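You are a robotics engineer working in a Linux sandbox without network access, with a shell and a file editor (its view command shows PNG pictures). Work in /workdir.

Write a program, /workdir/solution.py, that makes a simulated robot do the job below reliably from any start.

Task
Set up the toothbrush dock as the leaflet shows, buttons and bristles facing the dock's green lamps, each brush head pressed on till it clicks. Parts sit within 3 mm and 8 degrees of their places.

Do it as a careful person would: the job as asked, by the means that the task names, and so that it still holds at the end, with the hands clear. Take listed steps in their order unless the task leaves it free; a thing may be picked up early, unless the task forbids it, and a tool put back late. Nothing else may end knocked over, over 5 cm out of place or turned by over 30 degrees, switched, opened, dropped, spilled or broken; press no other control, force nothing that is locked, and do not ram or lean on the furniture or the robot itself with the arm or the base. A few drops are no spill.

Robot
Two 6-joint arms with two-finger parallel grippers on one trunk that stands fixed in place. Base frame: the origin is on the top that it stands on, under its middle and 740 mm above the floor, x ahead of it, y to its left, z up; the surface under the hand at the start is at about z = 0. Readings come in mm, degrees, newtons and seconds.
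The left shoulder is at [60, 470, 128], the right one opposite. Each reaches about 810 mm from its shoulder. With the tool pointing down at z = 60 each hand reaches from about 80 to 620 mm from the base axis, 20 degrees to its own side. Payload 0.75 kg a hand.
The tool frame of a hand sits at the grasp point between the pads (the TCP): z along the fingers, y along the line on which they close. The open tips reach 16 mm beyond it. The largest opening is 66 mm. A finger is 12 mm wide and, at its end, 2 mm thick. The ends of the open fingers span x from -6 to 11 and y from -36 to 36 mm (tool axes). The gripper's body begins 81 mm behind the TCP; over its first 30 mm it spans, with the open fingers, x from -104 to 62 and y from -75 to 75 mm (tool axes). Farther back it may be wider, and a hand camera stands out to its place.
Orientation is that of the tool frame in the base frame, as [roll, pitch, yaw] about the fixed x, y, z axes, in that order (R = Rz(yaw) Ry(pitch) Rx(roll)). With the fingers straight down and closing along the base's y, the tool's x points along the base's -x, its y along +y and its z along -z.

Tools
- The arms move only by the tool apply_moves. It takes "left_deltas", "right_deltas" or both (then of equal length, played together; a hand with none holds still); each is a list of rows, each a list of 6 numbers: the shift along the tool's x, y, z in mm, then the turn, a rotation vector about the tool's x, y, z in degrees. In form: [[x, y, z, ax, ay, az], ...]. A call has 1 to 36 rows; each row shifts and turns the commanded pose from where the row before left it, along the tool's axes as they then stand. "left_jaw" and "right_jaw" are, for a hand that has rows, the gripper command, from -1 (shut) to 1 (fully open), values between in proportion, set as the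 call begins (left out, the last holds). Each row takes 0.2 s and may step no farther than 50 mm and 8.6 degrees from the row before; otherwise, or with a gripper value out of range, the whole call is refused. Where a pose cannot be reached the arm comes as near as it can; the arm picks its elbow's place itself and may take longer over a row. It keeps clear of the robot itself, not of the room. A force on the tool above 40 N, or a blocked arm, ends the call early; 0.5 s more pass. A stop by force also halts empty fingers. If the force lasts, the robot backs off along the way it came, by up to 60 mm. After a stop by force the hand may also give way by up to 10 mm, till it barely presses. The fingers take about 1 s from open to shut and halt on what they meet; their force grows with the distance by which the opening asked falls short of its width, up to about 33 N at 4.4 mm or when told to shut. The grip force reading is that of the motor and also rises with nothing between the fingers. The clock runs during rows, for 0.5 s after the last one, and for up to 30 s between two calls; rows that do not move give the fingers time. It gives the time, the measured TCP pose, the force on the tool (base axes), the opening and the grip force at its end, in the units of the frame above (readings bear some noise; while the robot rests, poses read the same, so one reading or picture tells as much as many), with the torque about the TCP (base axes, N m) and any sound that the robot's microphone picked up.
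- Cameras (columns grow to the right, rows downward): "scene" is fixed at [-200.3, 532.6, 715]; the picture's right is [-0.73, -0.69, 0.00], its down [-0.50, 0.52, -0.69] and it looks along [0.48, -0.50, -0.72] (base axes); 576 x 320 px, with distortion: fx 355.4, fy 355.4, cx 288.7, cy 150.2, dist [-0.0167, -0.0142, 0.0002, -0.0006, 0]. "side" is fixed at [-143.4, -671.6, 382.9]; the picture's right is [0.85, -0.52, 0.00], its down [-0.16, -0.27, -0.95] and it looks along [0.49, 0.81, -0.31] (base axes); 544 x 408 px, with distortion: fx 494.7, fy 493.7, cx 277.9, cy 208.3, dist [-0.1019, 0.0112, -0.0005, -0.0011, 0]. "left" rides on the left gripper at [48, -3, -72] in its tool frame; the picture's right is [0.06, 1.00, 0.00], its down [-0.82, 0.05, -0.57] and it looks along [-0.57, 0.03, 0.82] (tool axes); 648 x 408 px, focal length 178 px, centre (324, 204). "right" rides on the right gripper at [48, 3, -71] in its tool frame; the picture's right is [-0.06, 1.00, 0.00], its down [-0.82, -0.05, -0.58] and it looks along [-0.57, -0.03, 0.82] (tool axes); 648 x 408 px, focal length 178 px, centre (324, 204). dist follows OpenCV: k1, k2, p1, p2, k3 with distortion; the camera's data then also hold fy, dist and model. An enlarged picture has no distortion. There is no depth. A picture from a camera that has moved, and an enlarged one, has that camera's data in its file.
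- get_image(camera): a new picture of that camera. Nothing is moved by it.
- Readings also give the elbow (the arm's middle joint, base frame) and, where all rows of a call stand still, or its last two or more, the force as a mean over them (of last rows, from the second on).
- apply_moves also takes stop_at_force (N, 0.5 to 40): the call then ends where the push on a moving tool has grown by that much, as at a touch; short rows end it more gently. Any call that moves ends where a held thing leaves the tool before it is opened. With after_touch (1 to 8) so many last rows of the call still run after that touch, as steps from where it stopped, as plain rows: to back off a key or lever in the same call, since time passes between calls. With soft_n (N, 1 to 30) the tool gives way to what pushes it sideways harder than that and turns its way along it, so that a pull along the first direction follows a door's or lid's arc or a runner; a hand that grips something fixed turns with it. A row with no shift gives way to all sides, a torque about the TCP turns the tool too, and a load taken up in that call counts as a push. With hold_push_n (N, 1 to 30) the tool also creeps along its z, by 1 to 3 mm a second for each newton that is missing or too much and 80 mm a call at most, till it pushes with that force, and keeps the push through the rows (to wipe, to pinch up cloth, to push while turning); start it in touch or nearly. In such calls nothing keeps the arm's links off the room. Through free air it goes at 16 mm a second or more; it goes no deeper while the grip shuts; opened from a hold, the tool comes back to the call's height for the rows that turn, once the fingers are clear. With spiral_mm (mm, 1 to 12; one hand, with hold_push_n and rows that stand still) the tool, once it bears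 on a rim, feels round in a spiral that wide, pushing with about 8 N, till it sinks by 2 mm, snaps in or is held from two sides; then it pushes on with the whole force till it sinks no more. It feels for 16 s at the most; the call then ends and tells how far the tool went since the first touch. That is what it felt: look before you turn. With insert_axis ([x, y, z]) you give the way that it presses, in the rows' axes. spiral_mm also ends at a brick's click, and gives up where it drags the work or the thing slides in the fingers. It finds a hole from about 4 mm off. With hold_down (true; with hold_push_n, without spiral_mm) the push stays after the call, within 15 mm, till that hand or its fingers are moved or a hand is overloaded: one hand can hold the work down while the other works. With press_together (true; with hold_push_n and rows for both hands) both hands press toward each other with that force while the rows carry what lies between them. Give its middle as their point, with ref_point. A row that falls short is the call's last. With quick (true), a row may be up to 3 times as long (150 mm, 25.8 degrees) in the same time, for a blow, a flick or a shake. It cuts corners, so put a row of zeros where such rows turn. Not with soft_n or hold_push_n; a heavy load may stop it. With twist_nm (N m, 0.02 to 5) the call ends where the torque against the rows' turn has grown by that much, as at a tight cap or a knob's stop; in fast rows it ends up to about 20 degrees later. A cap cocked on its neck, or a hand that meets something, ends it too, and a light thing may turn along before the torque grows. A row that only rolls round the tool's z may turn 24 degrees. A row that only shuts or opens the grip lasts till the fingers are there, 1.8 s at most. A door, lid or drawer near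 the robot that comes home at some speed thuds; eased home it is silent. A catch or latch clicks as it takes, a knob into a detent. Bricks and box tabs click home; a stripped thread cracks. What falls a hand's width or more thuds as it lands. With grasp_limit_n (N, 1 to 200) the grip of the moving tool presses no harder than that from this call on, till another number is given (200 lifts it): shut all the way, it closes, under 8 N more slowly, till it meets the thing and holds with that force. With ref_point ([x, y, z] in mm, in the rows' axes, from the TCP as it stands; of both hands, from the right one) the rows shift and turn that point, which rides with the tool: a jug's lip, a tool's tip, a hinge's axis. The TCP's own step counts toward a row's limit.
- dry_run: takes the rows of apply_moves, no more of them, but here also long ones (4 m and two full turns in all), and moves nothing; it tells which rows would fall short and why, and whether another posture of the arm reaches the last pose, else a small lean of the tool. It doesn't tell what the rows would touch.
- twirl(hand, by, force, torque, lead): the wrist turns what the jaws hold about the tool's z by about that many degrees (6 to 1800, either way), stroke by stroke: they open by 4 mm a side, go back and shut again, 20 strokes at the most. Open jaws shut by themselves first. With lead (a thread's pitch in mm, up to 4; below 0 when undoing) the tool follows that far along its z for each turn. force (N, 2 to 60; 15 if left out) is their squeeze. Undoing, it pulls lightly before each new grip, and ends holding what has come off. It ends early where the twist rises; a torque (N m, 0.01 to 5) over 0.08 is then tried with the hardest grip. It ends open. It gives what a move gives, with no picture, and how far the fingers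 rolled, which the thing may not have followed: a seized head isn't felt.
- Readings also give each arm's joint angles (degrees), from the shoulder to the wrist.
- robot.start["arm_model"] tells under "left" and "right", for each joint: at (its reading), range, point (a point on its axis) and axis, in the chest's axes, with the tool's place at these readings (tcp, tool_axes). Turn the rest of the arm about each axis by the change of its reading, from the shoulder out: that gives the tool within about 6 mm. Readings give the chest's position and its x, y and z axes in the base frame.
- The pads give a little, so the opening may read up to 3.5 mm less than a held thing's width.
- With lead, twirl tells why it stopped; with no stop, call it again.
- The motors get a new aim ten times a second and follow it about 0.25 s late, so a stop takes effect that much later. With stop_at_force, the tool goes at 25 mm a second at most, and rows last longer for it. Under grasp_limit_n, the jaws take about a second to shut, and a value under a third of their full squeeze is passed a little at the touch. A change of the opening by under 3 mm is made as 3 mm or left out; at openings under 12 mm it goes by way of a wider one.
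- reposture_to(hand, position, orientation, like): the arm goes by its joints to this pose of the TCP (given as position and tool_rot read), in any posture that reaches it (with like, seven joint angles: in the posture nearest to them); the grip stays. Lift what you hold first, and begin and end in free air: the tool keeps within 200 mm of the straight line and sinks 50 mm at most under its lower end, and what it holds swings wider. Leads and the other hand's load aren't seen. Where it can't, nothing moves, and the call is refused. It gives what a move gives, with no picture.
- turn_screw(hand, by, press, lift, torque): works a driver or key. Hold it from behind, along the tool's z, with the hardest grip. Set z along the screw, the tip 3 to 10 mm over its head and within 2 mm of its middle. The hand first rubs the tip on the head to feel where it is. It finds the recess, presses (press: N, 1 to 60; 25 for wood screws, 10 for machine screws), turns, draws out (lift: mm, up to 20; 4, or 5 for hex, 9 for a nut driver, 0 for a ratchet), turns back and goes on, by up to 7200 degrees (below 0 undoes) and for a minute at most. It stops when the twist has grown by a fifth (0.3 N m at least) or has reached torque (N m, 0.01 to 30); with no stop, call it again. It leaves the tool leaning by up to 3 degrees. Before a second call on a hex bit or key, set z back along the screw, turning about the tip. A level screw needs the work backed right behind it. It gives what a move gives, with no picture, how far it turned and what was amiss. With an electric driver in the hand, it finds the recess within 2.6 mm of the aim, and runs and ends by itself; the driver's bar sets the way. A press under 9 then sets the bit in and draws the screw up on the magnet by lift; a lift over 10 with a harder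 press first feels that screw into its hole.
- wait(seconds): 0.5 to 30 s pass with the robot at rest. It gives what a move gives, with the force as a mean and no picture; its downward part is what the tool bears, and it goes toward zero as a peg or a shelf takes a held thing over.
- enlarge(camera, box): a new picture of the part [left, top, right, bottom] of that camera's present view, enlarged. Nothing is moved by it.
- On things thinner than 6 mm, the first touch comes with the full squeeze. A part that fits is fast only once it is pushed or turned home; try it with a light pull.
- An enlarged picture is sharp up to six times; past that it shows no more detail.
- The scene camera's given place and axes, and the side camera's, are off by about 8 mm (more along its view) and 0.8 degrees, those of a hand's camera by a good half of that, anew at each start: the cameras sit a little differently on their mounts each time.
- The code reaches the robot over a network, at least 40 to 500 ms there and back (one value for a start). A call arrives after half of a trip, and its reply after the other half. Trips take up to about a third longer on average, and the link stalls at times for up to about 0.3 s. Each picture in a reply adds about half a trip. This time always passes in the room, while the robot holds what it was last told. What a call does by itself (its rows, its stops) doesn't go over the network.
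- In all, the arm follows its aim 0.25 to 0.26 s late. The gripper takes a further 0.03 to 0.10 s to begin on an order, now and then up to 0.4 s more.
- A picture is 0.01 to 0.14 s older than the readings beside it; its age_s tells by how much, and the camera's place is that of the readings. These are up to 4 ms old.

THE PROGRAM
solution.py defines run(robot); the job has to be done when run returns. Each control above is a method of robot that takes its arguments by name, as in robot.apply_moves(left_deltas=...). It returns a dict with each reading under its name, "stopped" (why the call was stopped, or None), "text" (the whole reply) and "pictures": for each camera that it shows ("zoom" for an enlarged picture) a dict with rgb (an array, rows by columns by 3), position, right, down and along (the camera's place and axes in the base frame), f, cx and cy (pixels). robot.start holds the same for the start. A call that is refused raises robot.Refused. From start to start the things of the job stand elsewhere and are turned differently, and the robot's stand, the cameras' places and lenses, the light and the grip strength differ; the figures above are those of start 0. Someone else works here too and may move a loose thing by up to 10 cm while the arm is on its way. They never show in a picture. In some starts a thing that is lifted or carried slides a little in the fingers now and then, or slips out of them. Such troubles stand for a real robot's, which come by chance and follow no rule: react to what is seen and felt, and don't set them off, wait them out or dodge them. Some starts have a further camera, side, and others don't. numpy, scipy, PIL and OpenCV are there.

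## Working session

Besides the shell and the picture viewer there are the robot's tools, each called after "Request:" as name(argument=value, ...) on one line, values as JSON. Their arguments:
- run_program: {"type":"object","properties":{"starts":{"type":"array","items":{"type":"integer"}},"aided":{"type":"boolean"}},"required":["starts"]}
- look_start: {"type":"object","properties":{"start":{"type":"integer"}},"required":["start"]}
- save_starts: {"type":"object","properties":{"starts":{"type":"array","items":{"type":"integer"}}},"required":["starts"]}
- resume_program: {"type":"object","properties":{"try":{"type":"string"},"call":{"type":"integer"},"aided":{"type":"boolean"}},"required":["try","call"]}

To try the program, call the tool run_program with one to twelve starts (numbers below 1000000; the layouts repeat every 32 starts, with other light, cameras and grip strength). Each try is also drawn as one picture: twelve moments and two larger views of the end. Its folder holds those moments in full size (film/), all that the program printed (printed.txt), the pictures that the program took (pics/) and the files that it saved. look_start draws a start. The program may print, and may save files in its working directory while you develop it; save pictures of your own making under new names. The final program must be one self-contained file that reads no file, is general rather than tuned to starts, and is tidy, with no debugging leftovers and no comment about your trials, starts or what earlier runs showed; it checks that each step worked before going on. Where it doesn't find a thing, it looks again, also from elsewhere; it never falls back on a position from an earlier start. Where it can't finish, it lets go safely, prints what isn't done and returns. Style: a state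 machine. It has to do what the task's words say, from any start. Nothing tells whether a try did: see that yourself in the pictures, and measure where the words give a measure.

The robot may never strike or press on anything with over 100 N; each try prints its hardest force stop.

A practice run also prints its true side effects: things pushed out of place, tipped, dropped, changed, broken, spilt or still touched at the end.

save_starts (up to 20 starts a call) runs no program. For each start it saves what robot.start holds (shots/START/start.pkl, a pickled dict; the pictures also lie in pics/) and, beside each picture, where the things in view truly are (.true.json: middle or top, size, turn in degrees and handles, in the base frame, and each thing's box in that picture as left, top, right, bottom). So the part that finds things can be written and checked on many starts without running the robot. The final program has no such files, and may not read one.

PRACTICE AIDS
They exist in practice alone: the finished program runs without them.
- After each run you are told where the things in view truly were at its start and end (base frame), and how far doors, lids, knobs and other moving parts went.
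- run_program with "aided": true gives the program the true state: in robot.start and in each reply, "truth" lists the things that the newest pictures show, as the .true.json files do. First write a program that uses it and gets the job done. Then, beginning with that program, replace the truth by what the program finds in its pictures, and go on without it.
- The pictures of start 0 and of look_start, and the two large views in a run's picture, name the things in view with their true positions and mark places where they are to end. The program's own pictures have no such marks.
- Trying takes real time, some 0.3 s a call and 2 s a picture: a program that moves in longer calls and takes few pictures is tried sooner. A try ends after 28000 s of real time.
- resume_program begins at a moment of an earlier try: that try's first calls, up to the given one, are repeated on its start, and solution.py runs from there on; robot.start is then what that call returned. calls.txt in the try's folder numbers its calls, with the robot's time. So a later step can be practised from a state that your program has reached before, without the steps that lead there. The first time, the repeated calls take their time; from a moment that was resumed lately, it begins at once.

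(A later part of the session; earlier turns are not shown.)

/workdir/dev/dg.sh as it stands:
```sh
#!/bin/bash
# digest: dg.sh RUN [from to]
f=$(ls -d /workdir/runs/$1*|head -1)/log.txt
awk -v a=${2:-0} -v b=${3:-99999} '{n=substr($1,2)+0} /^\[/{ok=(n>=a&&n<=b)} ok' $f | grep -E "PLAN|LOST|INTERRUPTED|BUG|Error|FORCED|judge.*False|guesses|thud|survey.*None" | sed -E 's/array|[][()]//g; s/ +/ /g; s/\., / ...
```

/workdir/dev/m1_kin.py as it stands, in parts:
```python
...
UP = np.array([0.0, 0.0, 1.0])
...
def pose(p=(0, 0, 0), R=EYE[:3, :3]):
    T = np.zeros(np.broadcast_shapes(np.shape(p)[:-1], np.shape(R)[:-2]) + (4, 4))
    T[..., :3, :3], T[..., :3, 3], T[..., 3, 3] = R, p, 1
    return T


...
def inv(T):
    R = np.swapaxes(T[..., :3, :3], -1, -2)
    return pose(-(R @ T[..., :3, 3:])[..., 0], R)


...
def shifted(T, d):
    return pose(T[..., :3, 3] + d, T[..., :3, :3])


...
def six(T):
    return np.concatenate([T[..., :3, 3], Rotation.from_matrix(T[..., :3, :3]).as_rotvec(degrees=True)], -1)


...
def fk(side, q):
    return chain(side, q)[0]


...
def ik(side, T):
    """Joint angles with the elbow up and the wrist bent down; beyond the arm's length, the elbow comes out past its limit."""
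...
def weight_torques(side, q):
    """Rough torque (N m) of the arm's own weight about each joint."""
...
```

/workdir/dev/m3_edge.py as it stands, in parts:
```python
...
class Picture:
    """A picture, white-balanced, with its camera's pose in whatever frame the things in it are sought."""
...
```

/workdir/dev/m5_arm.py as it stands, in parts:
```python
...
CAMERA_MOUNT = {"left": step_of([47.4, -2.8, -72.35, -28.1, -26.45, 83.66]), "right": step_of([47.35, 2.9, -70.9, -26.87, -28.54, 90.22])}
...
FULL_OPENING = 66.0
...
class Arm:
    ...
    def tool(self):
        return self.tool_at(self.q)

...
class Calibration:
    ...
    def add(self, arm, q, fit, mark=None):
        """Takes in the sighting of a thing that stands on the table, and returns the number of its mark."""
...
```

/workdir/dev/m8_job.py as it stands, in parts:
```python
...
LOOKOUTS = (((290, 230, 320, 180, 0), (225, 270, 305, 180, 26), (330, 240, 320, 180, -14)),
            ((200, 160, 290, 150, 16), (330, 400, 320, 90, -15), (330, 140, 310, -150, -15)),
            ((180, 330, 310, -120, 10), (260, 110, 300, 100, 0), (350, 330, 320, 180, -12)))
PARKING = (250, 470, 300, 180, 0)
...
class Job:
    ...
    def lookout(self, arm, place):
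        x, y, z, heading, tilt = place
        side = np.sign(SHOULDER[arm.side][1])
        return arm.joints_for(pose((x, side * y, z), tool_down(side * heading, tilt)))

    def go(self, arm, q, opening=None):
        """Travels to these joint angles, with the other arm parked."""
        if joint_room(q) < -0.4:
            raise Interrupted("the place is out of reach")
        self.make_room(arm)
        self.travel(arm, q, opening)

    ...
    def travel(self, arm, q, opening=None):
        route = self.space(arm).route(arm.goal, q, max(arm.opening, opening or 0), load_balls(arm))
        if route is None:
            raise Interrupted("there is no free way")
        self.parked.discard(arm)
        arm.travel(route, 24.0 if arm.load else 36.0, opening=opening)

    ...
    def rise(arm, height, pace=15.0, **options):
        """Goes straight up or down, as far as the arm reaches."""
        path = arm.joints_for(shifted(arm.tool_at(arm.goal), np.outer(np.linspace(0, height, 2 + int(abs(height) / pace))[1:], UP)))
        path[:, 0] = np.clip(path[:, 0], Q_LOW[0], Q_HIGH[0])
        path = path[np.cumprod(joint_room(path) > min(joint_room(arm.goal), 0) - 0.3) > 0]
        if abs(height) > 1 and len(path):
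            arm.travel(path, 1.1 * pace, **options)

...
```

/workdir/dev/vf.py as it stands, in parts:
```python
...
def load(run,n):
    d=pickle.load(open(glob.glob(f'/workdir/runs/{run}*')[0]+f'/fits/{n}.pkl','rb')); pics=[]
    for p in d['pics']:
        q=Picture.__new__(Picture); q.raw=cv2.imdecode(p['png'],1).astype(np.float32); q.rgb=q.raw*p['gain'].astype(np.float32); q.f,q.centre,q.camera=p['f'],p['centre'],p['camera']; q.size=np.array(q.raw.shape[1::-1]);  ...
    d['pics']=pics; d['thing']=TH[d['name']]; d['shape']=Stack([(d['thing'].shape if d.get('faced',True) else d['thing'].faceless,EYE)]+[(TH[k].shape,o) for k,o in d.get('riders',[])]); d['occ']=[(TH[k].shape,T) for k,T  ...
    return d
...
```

```bash
cd /workdir/dev; sed -i 's/grep -E "PLAN/grep -v "TEXT head pan, tilt: [^|]*$" | grep -E "PLAN/' dg.sh; cat fl.sh lg.sh; W=170 ./lg.sh 030_start16 97 135 1 | grep -v "TEXT\|fit " | sed 's/head pan.*//' | cut -c1-175
```

```text
#!/bin/bash
# fl.sh RUN from to [grep] : short list of fits
W=260 ./lg.sh $1 $2 $3 | grep -v "settle\|survey\|resid\|errors" | grep "${4:-.}" | sed 's/foot_top_z.*//; s/real.*//; s/toothbrush//; s/miss //; s/share //; s/brush head/head/; s/ t[0-9]*\]/]/' | python3 -c "
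import sys,re
for l in sys.stdin: print(re.sub(r'(-?\d+\.\d)\d+(?=[ \]])(?=[^\[]*\])',r'\1',l.rstrip()).replace('.0,',',')[:${WW:-150}])"
#!/bin/bash
# lg.sh RUN [from-call] [to-call] [mv]
f=$(ls -d /workdir/runs/$1*|head -1)/log.txt
awk -v a=${2:-0} -v b=${3:-99999} -v mv=${4:-0} '{n=substr($1,2)+0; if(n>=a&&n<=b&&(mv||$3!="mv"))print}' $f | sed 's/  */ /g; s/\[ /[/g; s/ \]/]/g' | cut -c1-${W:-170}
[97 t201] mv r 5 [506. 26. 73.] err [0.19 0.09 0.2 0.1 -0.38 0.05] cmd [0.12 -0.66 0.58 0.38 -0.76 -0.11] q [41. 58. 33. 27. 69. 125.] F [0. 1. 0.] w 55.1 
[98 t202] mv r 4 [504. 27. 48.] err [-0. -1.18 -0.01 -0.05 0.19 0.04] cmd [0.21 -0.38 0.49 0.29 -0.42 -0.09] q [41. 59. 35. 28. 67. 124.] F [2. 2. 1.] w 55.1 
[98 t202] settle [-0.88 -0.76 -13.68 -0.63 0.77 -0.06] [-0. -1.18 -0.01 -0.05 0.19 0.04]
[99 t204] mv r 5 [504. 26. 50.] err [0.03 -0.92 -0.09 -0.06 -0.02 0.08] cmd [0.24 -0.94 0.4 0.25 -0.5 -0.02] q [41. 59. 35. 28. 67. 124.] F [2. 0. 0.] w 55.1 
[99 t204] settle [-1.26 -1.25 -11.48 -0.63 0.77 0.04] [0.03 -0.92 -0.09 -0.06 -0.02 0.08]
[100 t206] mv r 5 [505. 26. 53.] err [-0.02 -0.41 -0.52 0.28 0.34 0.04] cmd [0.2 -0.85 -0.06 0.55 -0.15 -0.02] q [41. 58. 36. 28. 66. 124.] F [3. 2. -0.] w 55.1 
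[100 t206] settle [-0.38 -1.46 -8.55 -0.63 0.27 -0.09] [-0.02 -0.41 -0.52 0.28 0.34 0.04]
[101 t207] mv r 5 [506. 28. 59.] err [-0.02 -0.45 0.66 0.26 -0.3 -0.26] cmd [0.19 -1.07 0.88 0.66 -0.64 -0.31] q [41. 58. 34. 28. 67. 124.] F [2. 1. 1.] w 55.1 
[101 t207] settle [0.58 0.04 -1.66 -0.22 0.03 -0.04] [-0.02 -0.45 0.66 0.26 -0.3 -0.26]
[102 t207] align 0 [-0.21 -0.76 -4.66 0.03 -0.23 0.02]
[103 t210] mv r 7 [505. 28. 61.] err [-0.06 0.02 -0.06 0.12 0.2 -0.49] cmd [0.16 -0.61 0.16 0.52 -0.13 -0.53] q [41. 58. 34. 27. 67. 125.] F [1. -0. 0.] w 55.1 
[103 t210] settle [0.4 0.39 -0.15 -0. 0.09 -0.43] [-0.06 0.02 -0.06 0.12 0.2 -0.49]
[104 t210] align 1 [0.57 -0.55 -2.87 -0.13 -0. -0.18]
[105 t212] mv r 7 [505. 28. 64.] err [-0. 0.15 0.15 0.04 -0.2 -0.44] cmd [0.21 -0.47 0.37 0.44 -0.53 -0.48] q [41. 58. 34. 27. 68. 125.] F [0. 1. -0.] w 55.1 
[105 t212] settle [0.08 0.06 2.5 0.06 0.12 -0.26] [-0. 0.15 0.15 0.04 -0.2 -0.44]
[106 t214] mv r 7 [506. 29. 63.] err [0. 0. 0.3 -0.06 0.02 0.03] cmd [0.22 -0.52 0.63 0.37 -0.45 -0.32] q [41. 58. 33. 27. 68. 124.] F [0. 0. 0.] w 55.1 
[106 t214] settle [0.73 0.79 2.23 0.25 -0.22 0.01] [0. 0. 0.3 -0.06 0.02 0.03]
[107 t216] mv r 7 [506. 28. 62.] err [0.02 -0.33 0.82 0.15 -0.27 -0.12] cmd [0.24 -0.84 1.28 0.55 -0.74 -0.45] q [41. 59. 33. 27. 68. 125.] F [-0. -0. 1.] w 55.1 
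[107 t216] settle [1.31 0.45 1.11 0.06 -0.22 0.02] [0.02 -0.33 0.82 0.15 -0.27 -0.12]
[108 t218] mv r 7 [505. 28. 60.] err [-0.01 -0.33 0.51 0.07 -0.37 -0.23] cmd [0.22 -0.99 1.35 0.54 -0.96 -0.62] q [41. 59. 33. 27. 68. 125.] F [2. 1. 0.] w 55.1 
[108 t218] settle [-0.17 0.02 -1.04 -0.14 0.2 -0.01] [-0.01 -0.33 0.51 0.07 -0.37 -0.23]
[109 t218] align 2 [-0.22 0.03 -4.12 0.13 0.19 0.06]
[110 t221] mv r 7 [505. 28. 61.] err [0.01 -0.37 0.72 0.02 -0.42 -0.25] cmd [0.23 -1.04 1.56 0.49 -1.01 -0.64] q [41. 59. 33. 27. 68. 125.] F [0. -0. 1.] w 55.1 
[110 t221] settle [0.23 0.31 -0.09 -0.03 0.15 -0.02] [0.01 -0.37 0.72 0.02 -0.42 -0.25]
[111 t221] align 3 [0.59 -0.53 -3.27 0.1 0.17 0.01]
[111 t221] STATE INSERT drip tray real 127 cpu 21
[112 t223] mv r 3 [506. 28. 59.] err [0.16 -0.06 0.91 -0.38 -0.8 -0.28] cmd [0.21 -0.72 1.74 0.09 -1.39 -0.67] q [41. 59. 34. 28. 67. 124.] F [-1. -4. 10.] w 55.1 head pa
[112 t223] lower 14.5 19.66 [-1.3 -3.7 10.5]
[112 t223] INTERRUPTED the part does not go on
[112 t223] STATE RECOVER drip tray real 128 cpu 21
[113 t225] mv r 7 [506. 26. 102.] err [0.1 -0.25 -1.45 0.14 0.65 0.73] cmd [0. 0.5 -1.83 -0.14 1.03 0.89] q [41. 62. 19. 25. 79. 130.] F [-0. 0. -0.] w 55.1 
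[113 t225] STATE CARRY drip tray real 129 cpu 21
[114 t226] mv r 2 [505. 25. 82.] err [0.12 -1.51 0.19 0.35 -0.61 -0.24] cmd [0.13 -2.26 0.57 0.63 -0.99 -0.4] q [41. 61. 25. 25. 76. 129.] F [0. 0. -1.] w 55.1 
[114 t226] STATE ALIGN drip tray real 130 cpu 21
[114 t226] peek [0, 0, 49, 84, 66, 0, 0, 0, 0, 0, 57, 97, 98, 0, 0, 0, 0] 3
[115 t227] mv r 3 [479. 27. 81.] err [-0.12 -1.59 -0.01 0.17 0.05 0.] cmd [-0.02 -2.34 0.37 0.45 -0.33 -0.16] q [43. 52. 43. 26. 66. 126.] F [5. 5. -0.] w 55.1 
[118 t230] mv r 5 [505. 24. 65.] err [0.16 -0.27 -0.49 0.19 0.22 0.11] cmd [0.09 -0.62 -0.11 0.47 -0.16 -0.05] q [41. 57. 35. 27. 68. 124.] F [2. 2. 0.] w 55.1 
[119 t231] mv r 4 [503. 26. 52.] err [-0.07 -1.13 0.7 0.12 -0.29 -0.22] cmd [0.12 -0.54 0.79 0.52 -0.54 -0.32] q [41. 58. 36. 28. 67. 124.] F [1. 0. 0.] w 55.1 
[119 t231] settle [-0.79 0.2 -9.17 -0.53 0.57 0.03] [-0.07 -1.13 0.7 0.12 -0.29 -0.22]
[120 t233] mv r 5 [504. 26. 56.] err [-0. -1.04 1.28 0.14 -0.69 -0.37] cmd [0.14 -1.24 1.86 0.62 -1.14 -0.62] q [41. 58. 35. 27. 67. 124.] F [1. 2. 1.] w 55.1 
[120 t233] settle [0.21 0.35 -4.72 -0.33 0.4 0.03] [-0. -1.04 1.28 0.14 -0.69 -0.37]
[121 t234] mv r 5 [504. 25. 55.] err [0.02 -0.57 0.11 0.12 -0.08 -0.13] cmd [0.16 -1.23 1.26 0.66 -0.85 -0.54] q [41. 58. 36. 28. 67. 124.] F [2. 2. 0.] w 55.1 
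[121 t234] settle [-0.19 -0.89 -6.3 -0.43 0.4 -0.08] [0.02 -0.57 0.11 0.12 -0.08 -0.13]
[122 t236] mv r 5 [503. 25. 56.] err [-0.03 -0.25 -0.38 0.06 0.21 0.1] cmd [0.12 -1.17 0.83 0.66 -0.59 -0.38] q [41. 57. 37. 28. 66. 123.] F [1. 2. -1.] w 55.1 
[122 t236] settle [-0.69 -0.68 -5.34 -0.34 0.23 0.01] [-0.03 -0.25 -0.38 0.06 0.21 0.1]
[123 t236] align 0 [-0.72 0.33 -8. 0.14 -0.14 -0.01]
[124 t238] mv r 5 [503. 26. 58.] err [-0.06 0.29 -1.17 -0.11 0.85 0.32] cmd [0.09 -0.63 0.03 0.48 0.05 -0.15] q [41. 57. 36. 27. 67. 124.] F [1. 1. -0.] w 55.1 
[124 t238] settle [-0.71 -0.13 -3.16 -0.01 -0.03 -0.08] [-0.06 0.29 -1.17 -0.11 0.85 0.32]
[125 t240] mv r 5 [504. 27. 67.] err [-0.01 0.08 0.81 0.09 -0.55 -0.46] cmd [0.1 -0.63 1.19 0.61 -0.75 -0.71] q [41. 58. 34. 27. 68. 125.] F [0. 0. 0.] w 55.1 
[125 t240] settle [0.51 0.76 5.62 0.2 -0.1 -0.1] [-0.01 0.08 0.81 0.09 -0.55 -0.46]
[126 t242] mv r 5 [504. 26. 63.] err [0.02 0.16 0.09 0.08 -0.2 0.] cmd [0.12 -0.51 0.84 0.64 -0.65 -0.45] q [41. 58. 35. 27. 68. 124.] F [0. 0. 0.] w 55.1 
[126 t242] settle [0.04 -0.3 2.17 -0. -0.11 0.08] [0.02 0.16 0.09 0.08 -0.2 0.]
[127 t243] mv r 5 [503. 25. 58.] err [0.08 0.21 -1.04 -0.39 0.42 0.54] cmd [0.19 -0.4 -0.25 0.2 -0.12 0.08] q [41. 58. 36. 27. 67. 124.] F [0. -1. -1.] w 55.1 
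[127 t243] settle [-1.2 -1.12 -3.38 -0.02 0.3 0.14] [0.08 0.21 -1.04 -0.39 0.42 0.54]
[128 t243] align 1 [-1.11 0.85 -6.29 0.14 -0.02 0.18]
[129 t245] mv r 5 [505. 26. 64.] err [0.11 -0.11 0.76 0.01 -0.4 0.08] cmd [0.22 -0.72 1.55 0.61 -0.94 -0.37] q [41. 58. 34. 27. 68. 124.] F [0. -0. 0.] w 55.1 
[129 t245] settle [1.45 -0.03 3.28 0.18 -0.27 0.15] [0.11 -0.11 0.76 0.01 -0.4 0.08]
[130 t247] mv r 5 [503. 26. 57.] err [-0.05 -0.04 -0.54 0.05 0.35 0.02] cmd [0.13 -0.73 0.78 0.65 -0.47 -0.37] q [41. 58. 35. 27. 67. 124.] F [1. 2. 1.] w 55.1 
[130 t247] settle [-0.66 -0.32 -3.81 -0.22 0.16 -0.09] [-0.05 -0.04 -0.54 0.05 0.35 0.02]
[131 t248] mv r 5 [503. 26. 57.] err [-0.05 0.01 -0.72 0.02 0.47 0.08] cmd [0.11 -0.69 0.36 0.65 -0.2 -0.3] q [41. 58. 35. 27. 67. 124.] F [1. 2. -0.] w 55.1 
[131 t248] settle [-0.75 -0.43 -4.22 -0.22 0.15 -0.09] [-0.05 0.01 -0.72 0.02 0.47 0.08]
[132 t250] mv r 5 [503. 27. 62.] err [-0.07 0. 0.14 -0.05 -0.08 -0.18] cmd [0.07 -0.69 0.9 0.59 -0.53 -0.52] q [41. 58. 35. 27. 68. 125.] F [1. 1. 1.] w 55.1 
[132 t250] settle [-0.61 0.86 0.99 0.09 0.07 -0.04] [-0.07 0. 0.14 -0.05 -0.08 -0.18]
[133 t250] align 2 [0.71 0.54 -1.83 0.21 -0.15 -0.03]
[133 t250] STATE INSERT drip tray real 146 cpu 22
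[134 t252] mv r 3 [504. 27. 58.] err [0.06 0.1 0.57 -0.21 -0.45 -0.35] cmd [0.19 -0.6 1.32 0.43 -0.9 -0.7] q [41. 58. 35. 27. 67. 124.] F [0. -1. 3.] w 55.1 
[134 t252] lower 14.5 19.39 [0.4 -0.7 2.7]
[135 t253] mv r 2 [504. 27. 54.] err [0.08 0.25 0.12 -0.24 -0.16 0.05] cmd [0.22 -0.45 0.87 0.39 -0.61 -0.29] q [41. 58. 36. 27. 66. 123.] F [1. 1. -0.] w 55.1 
[135 t253] lower 11.5 15.47 [1.2 0.7 -0.4]
[135 t253] INTERRUPTED the part does not go on
[135 t253] STATE RECOVER drip tray real 148 cpu 22
```

```bash
cd /workdir/dev; ls ../shots | head -50 | tr '\n' ' '; cat > t43.py <<'E'
from m8_job import *
import pickle,glob,os
for d in sorted(glob.glob('/workdir/shots/*/start.pkl'),key=lambda p:int(p.split('/')[-2]))[:40]:
    s=pickle.load(open(d,'rb')); out=[]
    for side in ('left','right'):
        T=pose(s[side+'_position'],Rotation.from_euler('xyz',s[side+'_tool_rot'],degrees=True).as_matrix())
        p=Picture(s['pictures'][side]); out.append(six(inv(CAMERA_MOUNT[side])@inv(T)@p.given).round(1))
    print(d.split('/')[-2],*out,round(s['pictures']['left']['f']),'head pan' in s['text'],list(s['pictures']))
E
python3 t43.py | sed 's/  */ /g' | cut -c1-150
```

```text
0 1 10 11 12 13 14 15 16 17 18 19 2 20 21 22 23 24 25 26 27 28 29 3 30 31 4 5 6 7 8 9 0 [-0.4 -0. -0.4 0.1 0. -0.1] [-0.2 0.2 0.3 0. -0. -0. ] 178 False ['scene', 'right', 'left', 'side']
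1 [ 0. 0. -0.3 -0.1 -0.1 -0.2] [-0.8 -0.4 -0.1 -0.1 -0. -0.1] 178 False ['scene', 'right', 'left', 'side']
2 [ 0.1 0.6 -0.4 -0. 0. -0.1] [-0.4 -0. 0.3 -0. 0.1 -0.1] 178 False ['scene', 'right', 'left', 'side']
3 [ 0.3 0.1 -0.1 -0. -0. -0. ] [ 0.6 0. -0.2 -0. -0. -0. ] 178 False ['scene', 'right', 'left', 'side']
4 [ 0.1 -0.3 -0.5 -0. 0. -0. ] [ 0.1 -0.5 -0.2 -0. 0. 0. ] 178 False ['scene', 'right', 'left', 'side']
5 [-0.2 -0.3 -0.3 0.1 -0. 0. ] [-0.5 0.2 0.1 0. 0. 0.1] 178 False ['scene', 'right', 'left', 'side']
6 [ 0. 0.1 -0.2 -0.1 -0. 0. ] [ 0.2 0.1 0. -0.1 0. 0. ] 178 False ['scene', 'right', 'left', 'side']
7 [ 0.2 -0.2 0. 0.1 0.1 -0. ] [-0.5 -0.5 -0.6 0. 0.1 0. ] 178 False ['scene', 'right', 'left', 'side']
8 [ 0.1 -0.2 -0.5 0. -0. 0.1] [-0.1 -0.8 -0.4 0. -0. 0.1] 178 False ['scene', 'right', 'left', 'side']
9 [-0.1 0. -0.2 -0.1 -0. 0.1] [ 0.5 0. 0.2 0. -0.1 0.1] 178 False ['scene', 'right', 'left', 'side']
10 [-0.2 -0. -0.6 -0. 0.1 -0. ] [-0.5 0.3 0.5 -0. 0. -0.1] 178 False ['scene', 'right', 'left', 'side']
11 [ 0.1 -0.3 0.1 0. -0. -0.1] [ 0. 0.6 -0. 0. 0. 0. ] 178 False ['scene', 'right', 'left', 'side']
12 [ 0.4 -0. -0.6 0. -0. 0. ] [-0.2 -0.9 -0.7 -0.1 0. -0. ] 178 False ['scene', 'right', 'left', 'side']
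13 [ 0.3 0.1 -0.3 0.1 -0. -0.1] [ 0.2 -0.9 -0.3 0.1 0. -0. ] 178 False ['scene', 'right', 'left', 'side']
14 [-0.2 0. -0.5 0. -0.1 0. ] [-0.7 -0.2 0. 0. -0.1 0. ] 178 False ['scene', 'right', 'left', 'side']
15 [ 0.3 0.2 -0.4 0. 0. -0. ] [ 0.3 -0.8 -0.2 0.1 0.1 -0. ] 178 False ['scene', 'right', 'left', 'side']
16 [-0.1 0.3 0.1 -0. 0. -0.1] [ 0.3 0.3 3.2 -0. -0. -0. ] 178 True ['scene', 'right', 'left', 'side']
17 [-0.5 -0.1 -0.1 -0. 0. 0. ] [-0.1 0.2 0.2 0.1 0. -0.1] 178 False ['scene', 'right', 'left', 'side']
18 [-0.1 -0. 3.6 0. 0. -0.1] [-0.5 0. 0.1 -0. -0. -0. ] 178 False ['scene', 'right', 'left', 'side']
19 [-0.1 -0.3 -0.1 -0. 0.1 -0. ] [ 0.3 0.4 -0. 0. -0. 0. ] 178 False ['scene', 'right', 'left', 'side']
20 [ 0.2 0.2 -0.1 -0. -0. -0.1] [ 0.4 -0.2 -0.1 -0. -0.1 -0.1] 178 False ['scene', 'right', 'left', 'side']
21 [-0.1 0.1 -0.4 0.1 -0.1 -0. ] [-0.7 -0.3 -0. 0.1 -0.1 -0. ] 178 False ['scene', 'right', 'left', 'side']
22 [ 0.2 -0.2 -0. 0.1 0. -0. ] [-0.1 -0.3 -0.1 0.1 0. -0. ] 178 False ['scene', 'right', 'left', 'side']
23 [0. 0.2 0.2 0. 0.1 0. ] [0.2 0.3 0.3 0. 0. 0. ] 178 False ['scene', 'right', 'left', 'side']
24 [ 0.1 -0.2 -0.3 0.1 -0. 0. ] [ 0.3 -0.5 -0.9 0. -0.1 0. ] 178 False ['scene', 'right', 'left', 'side']
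25 [ 0.4 0.3 -0.1 0.1 -0. -0. ] [ 0.6 0. -0. 0.1 0. -0. ] 178 False ['scene', 'right', 'left', 'side']
26 [ 0.2 0.2 2.7 -0. -0.1 -0.1] [ 0.3 -0. 0.1 -0. -0.1 0. ] 178 False ['scene', 'right', 'left', 'side']
27 [ 0.1 -0.4 0.1 -0. 0. -0.1] [ 0.3 -0.1 -0.4 -0. -0. -0.1] 178 False ['scene', 'right', 'left', 'side']
28 [-0.5 0.1 -0.5 -0. 0. -0.1] [-0.7 -0.5 -0.4 -0. -0. -0. ] 178 False ['scene', 'right', 'left', 'side']
29 [ 0.2 0.4 -0.3 0. -0. 0.1] [ 0.5 -0.7 0.2 0. -0. 0.1] 178 False ['scene', 'right', 'left', 'side']
30 [-0.2 -0. -0.4 0.1 0.1 -0. ] [-0.2 0.5 1.1 0.1 0. 0. ] 178 False ['scene', 'right', 'left', 'side']
31 [ 0.3 0. -0.1 0. -0. -0. ] [ 0.3 -0.5 -0.2 0. 0. -0. ] 178 False ['scene', 'right', 'left', 'side']
```

```bash
cd /workdir/dev; cat > x5.py <<'E'
def run(robot):
    job = Job(robot)
    for arm in job.arms:
        job.rise(arm, 310 - arm.tool[2, 3], 25.0)
    for arm in job.arms:
        arm.travel([job.lookout(arm, PARKING)], 36.0); job.parked.add(arm)
    for arm in job.arms:
        for place in LOOKOUTS[0][:2]:
            job.go(arm, job.lookout(arm, place), FULL_OPENING)
            q0 = arm.q
            for k in range(2):
                r = robot.get_image(camera=arm.side) if k else robot.enlarge(camera=arm.side, box=[200, 100, 400, 226])
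                p = Picture(r['pictures'][arm.side if k else 'zoom'])
                T = pose(r[arm.side + '_position'], Rotation.from_euler('xyz', r[arm.side + '_tool_rot'], degrees=True).as_matrix()) if arm.side + '_position' in r else fk(arm.side, q0)
                print(arm.side, arm.side + '_position' in r, six(inv(CAMERA_MOUNT[arm.side]) @ inv(T) @ p.given).round(2), six(inv(fk(arm.side, q0)) @ T).round(2))
E
python3 build.py x5.py; grep -n "class Picture" -A22 m3_edge.py m2_shape.py | head -40
```

```text
2456 lines
m3_edge.py:12:class Picture:
m3_edge.py-13-    """A picture, white-balanced, with its camera's pose in whatever frame the things in it are sought."""
m3_edge.py-14-
m3_edge.py-15-    def __init__(self, data):
m3_edge.py-16-        self.rgb = self.raw = np.asarray(data["rgb"], np.float32)
m3_edge.py-17-        self.f, self.centre = float(data["f"]), np.array([data["cx"], data["cy"]]) - 0.5
m3_edge.py-18-        self.size = np.array(self.raw.shape[1::-1])
m3_edge.py-19-        u, _, vt = np.linalg.svd(np.column_stack([data["right"], data["down"], data["along"]]))
m3_edge.py-20-        self.given = pose(data["position"], u @ vt)
m3_edge.py-21-        self.camera = self.given
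m3_edge.py-22-        self.arm, self.q, self.opening = None, None, None   # the arm that took it, as it then stood
m3_edge.py-23-
m3_edge.py-24-    def project(self, points):
m3_edge.py-25-        c = carry(inv(self.camera), points)
m3_edge.py-26-        return self.centre + self.f * c[..., :2] / np.maximum(c[..., 2:], 1.0)
m3_edge.py-27-
m3_edge.py-28-    def rays(self, uv):
m3_edge.py-29-        uv = (np.atleast_2d(uv) - self.centre) / self.f
m3_edge.py-30-        return unit(np.column_stack([uv, np.ones(len(uv))])) @ self.camera[:3, :3].T
m3_edge.py-31-
m3_edge.py-32-    def at_height(self, uv, z):
m3_edge.py-33-        d = self.rays(uv)
m3_edge.py-34-        return self.camera[:3, 3] + d * ((z - self.camera[2, 3]) / np.minimum(d[:, 2], -1e-3))[:, None]
```

Request:
run_program(starts=[16], aided=true)

```text
start 16: the program ran to its end; ended at 22 s after 17 calls; force stops 0; side effects: none; picture: runs/031_start16/film.png
truly, at the start (base frame, mm): toothbrush dock middle [505.0, 56.0, 21.0], turned 90.0 degrees; drip tray middle [190.0, -148.0, 8.0], turned -19.0 degrees; pink toothbrush handle middle [329.0, 103.0, 93.0], turned -104.0 degrees; yellow name ring middle [304.0, -311.0, 5.0], turned 120.0 degrees; black toothbrush handle middle [391.0, 218.0, 93.0], turned -140.0 degrees; green name ring middle [337.0, -51.0, 5.0], turned 133.0 degrees; teal toothbrush handle middle [360.0, 160.0, 93.0], turned -110.0 degrees; orange name ring middle [206.0, -405.0, 5.0], turned 128.0 degrees; brush head middle [480.0, -181.0, 50.0], turned -70.0 degrees; brush head middle [499.0, -233.0, 50.0], turned -70.0 degrees; brush head middle [517.0, -285.0, 50.0], turned -70.0 degrees; handle block middle [360.0, 160.0, 12.0], turned -118.0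 degrees; peg board middle [501.0, -232.0, 14.0], turned -70.0 degrees; leaflet middle [671.0, -139.0, 133.0], turned -91.0 degrees
truly, at the end (base frame, mm): toothbrush dock middle [505.0, 56.0, 21.0], turned 90.0 degrees; drip tray middle [190.0, -148.0, 8.0], turned -19.0 degrees; pink toothbrush handle middle [329.0, 103.0, 93.0], turned -104.0 degrees; yellow name ring middle [304.0, -311.0, 5.0], turned 120.0 degrees; black toothbrush handle middle [391.0, 218.0, 93.0], turned -140.0 degrees; green name ring middle [337.0, -51.0, 5.0], turned 133.0 degrees; teal toothbrush handle middle [360.0, 160.0, 93.0], turned -110.0 degrees; orange name ring middle [206.0, -405.0, 5.0], turned 128.0 degrees; brush head middle [480.0, -181.0, 50.0], turned -70.0 degrees; brush head middle [499.0, -233.0, 50.0], turned -70.0 degrees; brush head middle [517.0, -285.0, 50.0], turned -70.0 degrees; peg board middle [501.0, -232.0, 14.0], turned -70.0 degrees; handle block middle [360.0, 160.0, 12.0], turned -118.0 degrees
left False [-0.21  0.2  -0.29  0.01 -0.   -0.05] [0. 0. 0. 0. 0. 0.]
left False [-0.2   0.25 -0.37  0.01 -0.   -0.05] [0. 0. 0. 0. 0. 0.]
left False [-0.19 -0.11 -0.35 -0.04 -0.06 -0.09] [0. 0. 0. 0. 0. 0.]
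left False [-0.19 -0.11 -0.35 -0.03 -0.06 -0.09] [0. 0. 0. 0. 0. 0.]
right False [ 0.21  0.14  3.12 -0.08  0.05 -0.05] [0. 0. 0. 0. 0. 0.]
right False [ 0.21  0.14  3.12 -0.08  0.06 -0.05] [0. 0. 0. 0. 0. 0.]
right False [ 0.31  0.29  2.72 -0.05 -0.07 -0.04] [0. 0. 0. 0. 0. 0.]
right False [ 0.31  0.29  2.72 -0.04 -0.07 -0.05] [0. 0. 0. 0. 0. 0.]
```

```bash
cd /workdir/dev; cat > t44.py <<'E'
import re,sys,glob,numpy as np
PLAY=np.array([0.1,0.75,0.38,0.28,0.38,0.16])
def arr(s): return np.array([float(x) for x in s.split()])
for run in sys.argv[1:]:
  for d in sorted(glob.glob('/workdir/runs/'+run+'*')):
    rows={'l':[],'r':[]}
    for l in open(d+'/log.txt'):
        m=re.search(r'mv (\w) (\d+) \[.*?\] err \[(.*?)\] cmd \[(.*?)\] q \[(.*?)\]',l)
        if m and 'stopped' not in l:
            e,c,q=arr(m[3]),arr(m[4]),arr(m[5]); lead=c-e
            if np.abs(np.abs(lead)-PLAY).max()<0.025 and int(m[2])>3: rows[m[1]].append((e,lead,q))
    for s in 'lr':
        if len(rows[s])<5: continue
        e,lead,q=map(np.array,zip(*rows[s])); out=[]
        for j in (1,2,4):
            p,n=e[lead[:,j]>0,j],e[lead[:,j]<0,j]
            out.append(f'q{j} +{p.mean():5.2f}({p.std():.2f}) -{n.mean():5.2f}({n.std():.2f})')
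        print(d[-10:],s,len(e),*out)
E
python3 t44.py 030
```

```text
30_start10 l 31 q1 +-0.72(0.78) --0.07(0.38) q2 +-0.08(0.23) --0.37(1.48) q4 +-0.33(0.25) - 0.16(0.64)
30_start10 r 63 q1 +-0.78(0.34) - 0.13(0.57) q2 +-0.32(0.45) --0.33(0.65) q4 +-0.28(0.34) - 0.03(0.32)
30_start11 l 71 q1 +-0.81(0.63) - 0.05(0.49) q2 +-0.04(0.65) --0.10(0.48) q4 +-0.36(0.32) --0.03(0.77)
30_start11 r 32 q1 +-0.87(0.24) --0.02(0.46) q2 +-0.29(0.23) --0.29(0.51) q4 +-0.38(0.27) - 0.17(0.23)
30_start12 l 44 q1 +-0.77(0.33) --0.12(0.62) q2 +-0.25(0.25) --0.07(0.58) q4 +-0.33(0.30) - 0.13(0.30)
30_start12 r 60 q1 +-0.85(0.34) --0.11(0.51) q2 +-0.08(0.32) --0.18(0.64) q4 +-0.31(0.26) - 0.11(0.33)
30_start14 l 73 q1 +-0.79(0.22) --0.05(0.54) q2 +-0.17(0.21) --0.13(0.44) q4 +-0.43(0.24) - 0.07(0.22)
30_start14 r 32 q1 +-0.81(0.26) --0.05(0.62) q2 + 0.03(1.10) --0.33(0.46) q4 +-0.31(0.27) --0.08(0.65)
30_start15 l 116 q1 +-0.80(0.23) --0.07(0.57) q2 +-0.16(0.23) --0.11(0.32) q4 +-0.30(0.24) - 0.01(0.27)
30_start15 r 88 q1 +-0.82(0.24) --0.07(0.54) q2 +-0.17(0.37) --0.30(0.37) q4 +-0.31(0.28) - 0.11(0.26)
30_start16 l 84 q1 +-0.94(0.36) --0.16(0.71) q2 +-0.23(0.28) --0.15(0.75) q4 +-0.25(0.38) --0.01(0.36)
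30_start16 r 96 q1 +-0.45(1.34) --0.10(0.66) q2 +-0.35(0.68) --0.55(1.34) q4 +-0.21(0.41) --0.38(2.61)
30_start18 l 81 q1 +-0.75(0.52) --0.16(0.65) q2 +-0.17(0.53) --0.25(1.15) q4 +-0.31(0.29) - 0.03(0.52)
30_start18 r 49 q1 +-0.67(0.35) --0.11(0.57) q2 +-0.22(0.27) --0.43(0.66) q4 +-0.23(0.38) --0.00(0.34)
30_start19 l 69 q1 +-0.85(0.52) --0.25(1.26) q2 + 0.03(1.45) --0.20(1.01) q4 +-0.24(0.48) --0.09(1.07)
30_start19 r 52 q1 +-0.81(0.52) --0.33(0.72) q2 +-0.20(0.48) --0.34(0.86) q4 +-0.29(0.34) - 0.03(0.39)
```

```bash
cd /workdir/dev; cat > t45.py <<'E'
import re,sys,glob,numpy as np
def arr(s): return np.array([float(x) for x in s.split()])
R=[]
for run in sys.argv[1:]:
  for d in sorted(glob.glob('/workdir/runs/'+run+'*')):
    st=None;k=0;last=None;prev=None
    for l in open(d+'/log.txt'):
        m=re.search(r'STATE (\w+) (.*) real',l)
        if m: st=m[1];k=0
        m=re.search(r'mv (\w) (\d+) \[.*?\] err \[(.*?)\] cmd \[(.*?)\] q \[(.*?)\] F \[(.*?)\]',l)
        if m: prev,last=last,(arr(m[3]),arr(m[4]),arr(m[5]),arr(m[6]))
        m=re.search(r'settle \[(.*?)\]',l)
        if m:
            R.append((st,k,arr(m[1]),last,prev)); k+=1
for st in ('PICK','ALIGN','SET_DOWN'):
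    for k in range(4):
        X=np.array([r[2] for r in R if r[0]==st and r[1]==k])
        if len(X): print(st,k,len(X),'z pct',np.percentile(X[:,2],[2,10,50,90,98]).round(1),'xy',np.percentile(np.linalg.norm(X[:,:2],axis=1),[50,90,98]).round(1))
F=[r for r in R if r[1]==0]
for lo,hi in ((-50,0),(0,20),(20,35),(35,50),(50,70)):
    for sg in (1,-1):
        X=[r for r in F if lo<=r[3][2][1]<hi and sg*(r[4][1][1]-r[4][0][1])>0]
        if X: print(lo,hi,'slide lead',sg,len(X),'slide err q1',np.mean([r[4][0][1] for r in X]).round(2),np.std([r[4][0][1] for r in X]).round(2),'settle err',np.mean([r[3][0] for r in X],0).round(2),np.std([r[3][0][1] for r in X]).round(2),'z',np.mean([r[2][2] for r in X]).round(1),np.std([r[2][2] for r in X]).round(1))
E
python3 t45.py 030 029
```

```text
PICK 0 154 z pct [-8.7 -5.2 -2.  -0.3  1.1] xy [1.1 2.4 3.2]
PICK 1 123 z pct [-3.6 -2.4 -1.   0.9  2.7] xy [1.1 2.  2.9]
PICK 2 81 z pct [-3.1 -1.9 -0.5  1.1  2.3] xy [0.9 1.9 2.4]
PICK 3 44 z pct [-3.3 -2.  -0.5  1.3  3.6] xy [0.9 2.  2.3]
ALIGN 0 110 z pct [-11.4  -6.3  -3.1  -1.    0.1] xy [1.2 2.  2.3]
ALIGN 1 108 z pct [-5.4 -2.8 -0.9  0.5  1.5] xy [0.9 1.7 2.4]
ALIGN 2 88 z pct [-5.1 -2.1 -0.5  1.4  2.7] xy [0.9 1.4 1.8]
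ALIGN 3 75 z pct [-2.7 -1.8 -0.2  1.3  2.5] xy [0.7 1.4 2. ]
SET_DOWN 0 38 z pct [-7.5 -6.3 -3.8 -1.1  0.1] xy [1.  1.9 2.4]
SET_DOWN 1 28 z pct [-5.3 -2.4 -0.8  0.6  1.3] xy [1.2 1.9 2.2]
SET_DOWN 2 16 z pct [-2.6 -2.3 -0.5  1.   1.2] xy [1.  1.7 2.2]
SET_DOWN 3 8 z pct [-2.3 -1.2  0.1  2.   4. ] xy [0.9 1.7 1.8]
-50 0 slide lead 1 42 slide err q1 -0.58 0.22 settle err [-0.04 -0.28 -0.02  0.01 -0.02 -0.07] 0.22 z -1.5 1.0
-50 0 slide lead -1 8 slide err q1 -0.1 0.28 settle err [-0.05 -0.2   0.11  0.05 -0.06 -0.06] 0.21 z -0.4 1.6
0 20 slide lead 1 73 slide err q1 -0.68 0.24 settle err [ 0.01 -0.38 -0.   -0.07 -0.04  0.02] 0.22 z -2.6 1.5
0 20 slide lead -1 20 slide err q1 -0.69 0.21 settle err [-0.   -0.29 -0.04 -0.07 -0.   -0.01] 0.14 z -2.4 1.2
20 35 slide lead 1 54 slide err q1 -0.86 0.2 settle err [ 0.01 -0.42 -0.01  0.01 -0.07 -0.02] 0.3 z -3.6 2.7
20 35 slide lead -1 23 slide err q1 -1.07 0.23 settle err [ 0.02 -0.49 -0.03 -0.05  0.03  0.09] 0.22 z -4.8 2.0
35 50 slide lead 1 44 slide err q1 -0.86 0.21 settle err [-0.03 -0.36  0.03 -0.02 -0.23  0.  ] 0.2 z -3.1 1.9
35 50 slide lead -1 15 slide err q1 -1.17 0.31 settle err [ 0.04 -0.33 -0.23 -0.03  0.11 -0.01] 0.28 z -4.6 1.9
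50 70 slide lead 1 18 slide err q1 -0.99 0.37 settle err [-0.02 -0.44  0.26 -0.04 -0.45  0.1 ] 0.32 z -3.2 3.1
50 70 slide lead -1 5 slide err q1 -0.05 0.39 settle err [-0.02 -0.92 -0.21 -0.02  0.25 -0.  ] 0.3 z -11.3 1.6
```

```bash
cd /workdir/dev; cat > t44.py <<'E'
import re,sys,glob,numpy as np
from m1_kin import weight_torques
PLAY=np.array([0.1,0.75,0.38,0.28,0.38,0.16])
def arr(s): return np.array([float(x) for x in s.split()])
R=[]
for run in sys.argv[1:]:
  for d in sorted(glob.glob('/workdir/runs/'+run+'*')):
    last={}
    for l in open(d+'/log.txt'):
        m=re.search(r'mv (\w) (\d+) \[.*?\] err \[(.*?)\] cmd \[(.*?)\] q \[(.*?)\]',l)
        if m:
            e,c,q=arr(m[3]),arr(m[4]),arr(m[5]); lead=c-e
            if m[1] in last and 'stopped' not in l and np.abs(np.abs(lead)-PLAY).max()<0.025 and np.abs(e).max()<3: R.append((e,lead,q,q-last[m[1]],int(m[2])))
            last[m[1]]=q
e,lead,q,dq,n=map(np.array,zip(*R)); tq=weight_torques('left',q); print(len(e))
for j in range(6):
    for sg in (1,-1):
        out=[]
        for lo,hi in ((0.1,0.4),(0.4,0.8),(0.8,1.5),(1.5,9)):
            sp=dq[:,j]*sg/n
            k=(lead[:,j]*sg>0)&(sp>lo)&(sp<=hi)
            out.append(f'{k.sum():4d} {e[k,j].mean():5.2f}({e[k,j].std():.2f})' if k.sum()>3 else ' '*16)
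        k=(lead[:,j]*sg>0)&(dq[:,j]*sg>3)
        A=np.column_stack([np.ones(k.sum()),tq[k,j]]); co=np.linalg.lstsq(A,e[k,j],rcond=None)[0]
        print(j,'%2d'%sg,*out,'| fit',co.round(2),(e[k,j]-A@co).std().round(2),'tq',tq[k,j].mean().round(1),tq[k,j].std().round(1))
E
python3 t44.py 030 029 028 027
```

```text
3486
0  1  158 -0.04(0.18)  152  0.01(0.16)  289 -0.00(0.22)  824 -0.10(0.31) | fit [-0.07  0.  ] 0.28 tq 0.0 0.0
0 -1  141  0.01(0.18)  118 -0.03(0.18)  274 -0.02(0.18)  788  0.11(0.37) | fit [0.06 0.  ] 0.32 tq 0.0 0.0
1  1  415 -0.82(0.27)  246 -0.78(0.29)  269 -0.76(0.36)  725 -0.83(0.34) | fit [-0.46 -0.06] 0.32 tq 5.8 1.8
1 -1  177 -0.33(0.59)  308 -0.28(0.42)  255 -0.12(0.51)  801  0.15(0.46) | fit [ 0.69 -0.22] 0.26 tq 3.1 1.9
2  1  131 -0.22(0.31)  216 -0.15(0.28)  344 -0.19(0.28) 1012 -0.18(0.35) | fit [ 0.35 -0.15] 0.32 tq 3.5 0.3
2 -1  120 -0.19(0.34)  181 -0.22(0.37)  447 -0.14(0.34)  744 -0.21(0.65) | fit [ 0.12 -0.09] 0.53 tq 3.6 0.2
3  1  336 -0.20(0.31)  272 -0.15(0.24)  330 -0.11(0.25)  369 -0.00(0.25) | fit [-0.14 -0.64] 0.24 tq -0.1 0.1
3 -1  351  0.17(0.24)  278  0.15(0.27)  336  0.19(0.26)  371  0.02(0.27) | fit [ 0.19 -0.84] 0.25 tq 0.1 0.1
4  1  339 -0.37(0.29)  200 -0.30(0.25)  492 -0.27(0.26)  597 -0.27(0.30) | fit [-0.3  -0.15] 0.28 tq -0.1 0.1
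4 -1  225  0.19(0.27)  172  0.13(0.28)  386  0.06(0.29)  709  0.02(0.29) | fit [ 0.07 -0.33] 0.29 tq 0.0 0.1
5  1  273 -0.04(0.24)   93 -0.04(0.27)   83  0.03(0.35) 1100  0.01(0.31) | fit [0.01 0.  ] 0.31 tq 0.0 0.0
5 -1  293  0.04(0.23)   99  0.01(0.28)   94  0.02(0.41) 1025 -0.02(0.35) | fit [-0.01 -0.  ] 0.36 tq 0.0 0.0
```

```bash
cd /workdir/dev; cat > t46.py <<'E'
import re,sys,glob,numpy as np
from m1_kin import *
def arr(s): return np.array([float(x) for x in s.split()])
R=[]
for run in sys.argv[1:]:
  for n,d in enumerate(sorted(glob.glob('/workdir/runs/'+run+'*'))):
    last=None
    for l in open(d+'/log.txt'):
        m=re.search(r'mv (\w) (\d+) \[.*?\] err \[(.*?)\] cmd \[(.*?)\] q \[(.*?)\] F \[(.*?)\]',l)
        if m: last=(arr(m[4]),arr(m[5]),arr(m[6]),hash(d+m[1]))
        if 'settle [' in l and np.abs(last[2]).max()<6: R.append(last)
c,q,F,g=map(np.array,zip(*R)); tq=weight_torques('left',q); way=q-ik('left',shifted(fk('left',q),10*UP)); print(len(c))
for j in range(6):
    for sg in (1,-1):
        out=[]
        for lo,hi in ((0.02,0.25),(0.25,0.6),(0.6,9)):
            k=(way[:,j]*sg>lo)&(way[:,j]*sg<=hi)
            out.append(f'{k.sum():4d} {c[k,j].mean():5.2f}({c[k,j].std():.2f})' if k.sum()>3 else ' '*16)
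        k=way[:,j]*sg>0.02
        if k.sum()<5: continue
        A=np.column_stack([np.ones(k.sum()),tq[k,j]]); co=np.linalg.lstsq(A,c[k,j],rcond=None)[0]
        print(j,'%2d'%sg,*out,'| fit',co.round(2),(c[k,j]-A@co).std().round(2),'tq',tq[k,j].mean().round(1),tq[k,j].std().round(1))
E
python3 t46.py 030 029 028 027
```

```text
1517
1  1  303 -0.26(0.34)  370 -0.15(0.30)  512  0.08(0.27) | fit [ 0.44 -0.09] 0.28 tq 6.1 2.1
1 -1  155 -1.27(0.48)  135 -1.59(0.26)    8 -1.82(0.34) | fit [-0.49 -0.14] 0.34 tq 6.7 1.9
2  1   12  0.21(0.20)   71  0.16(0.27) 1434  0.21(0.36) | fit [ 0.24 -0.01] 0.36 tq 3.5 0.4
3  1  341  0.22(0.24)   88  0.30(0.28)   66  0.22(0.43) | fit [ 0.17 -0.73] 0.26 tq -0.1 0.2
3 -1  266 -0.19(0.28)   45 -0.31(0.30)   39 -0.37(0.31) | fit [-0.14 -0.85] 0.28 tq 0.1 0.1
4 -1                     9 -0.21(0.11) 1504 -0.32(0.28) | fit [-0.31 -0.21] 0.27 tq 0.0 0.2
5  1  345  0.06(0.25)  126  0.22(0.22)  108  0.14(0.28) | fit [ 0.11 -0.  ] 0.25 tq -0.0 0.0
5 -1  513 -0.03(0.24)  180 -0.11(0.24)  139 -0.20(0.38) | fit [-0.07  0.  ] 0.28 tq -0.0 0.0
```

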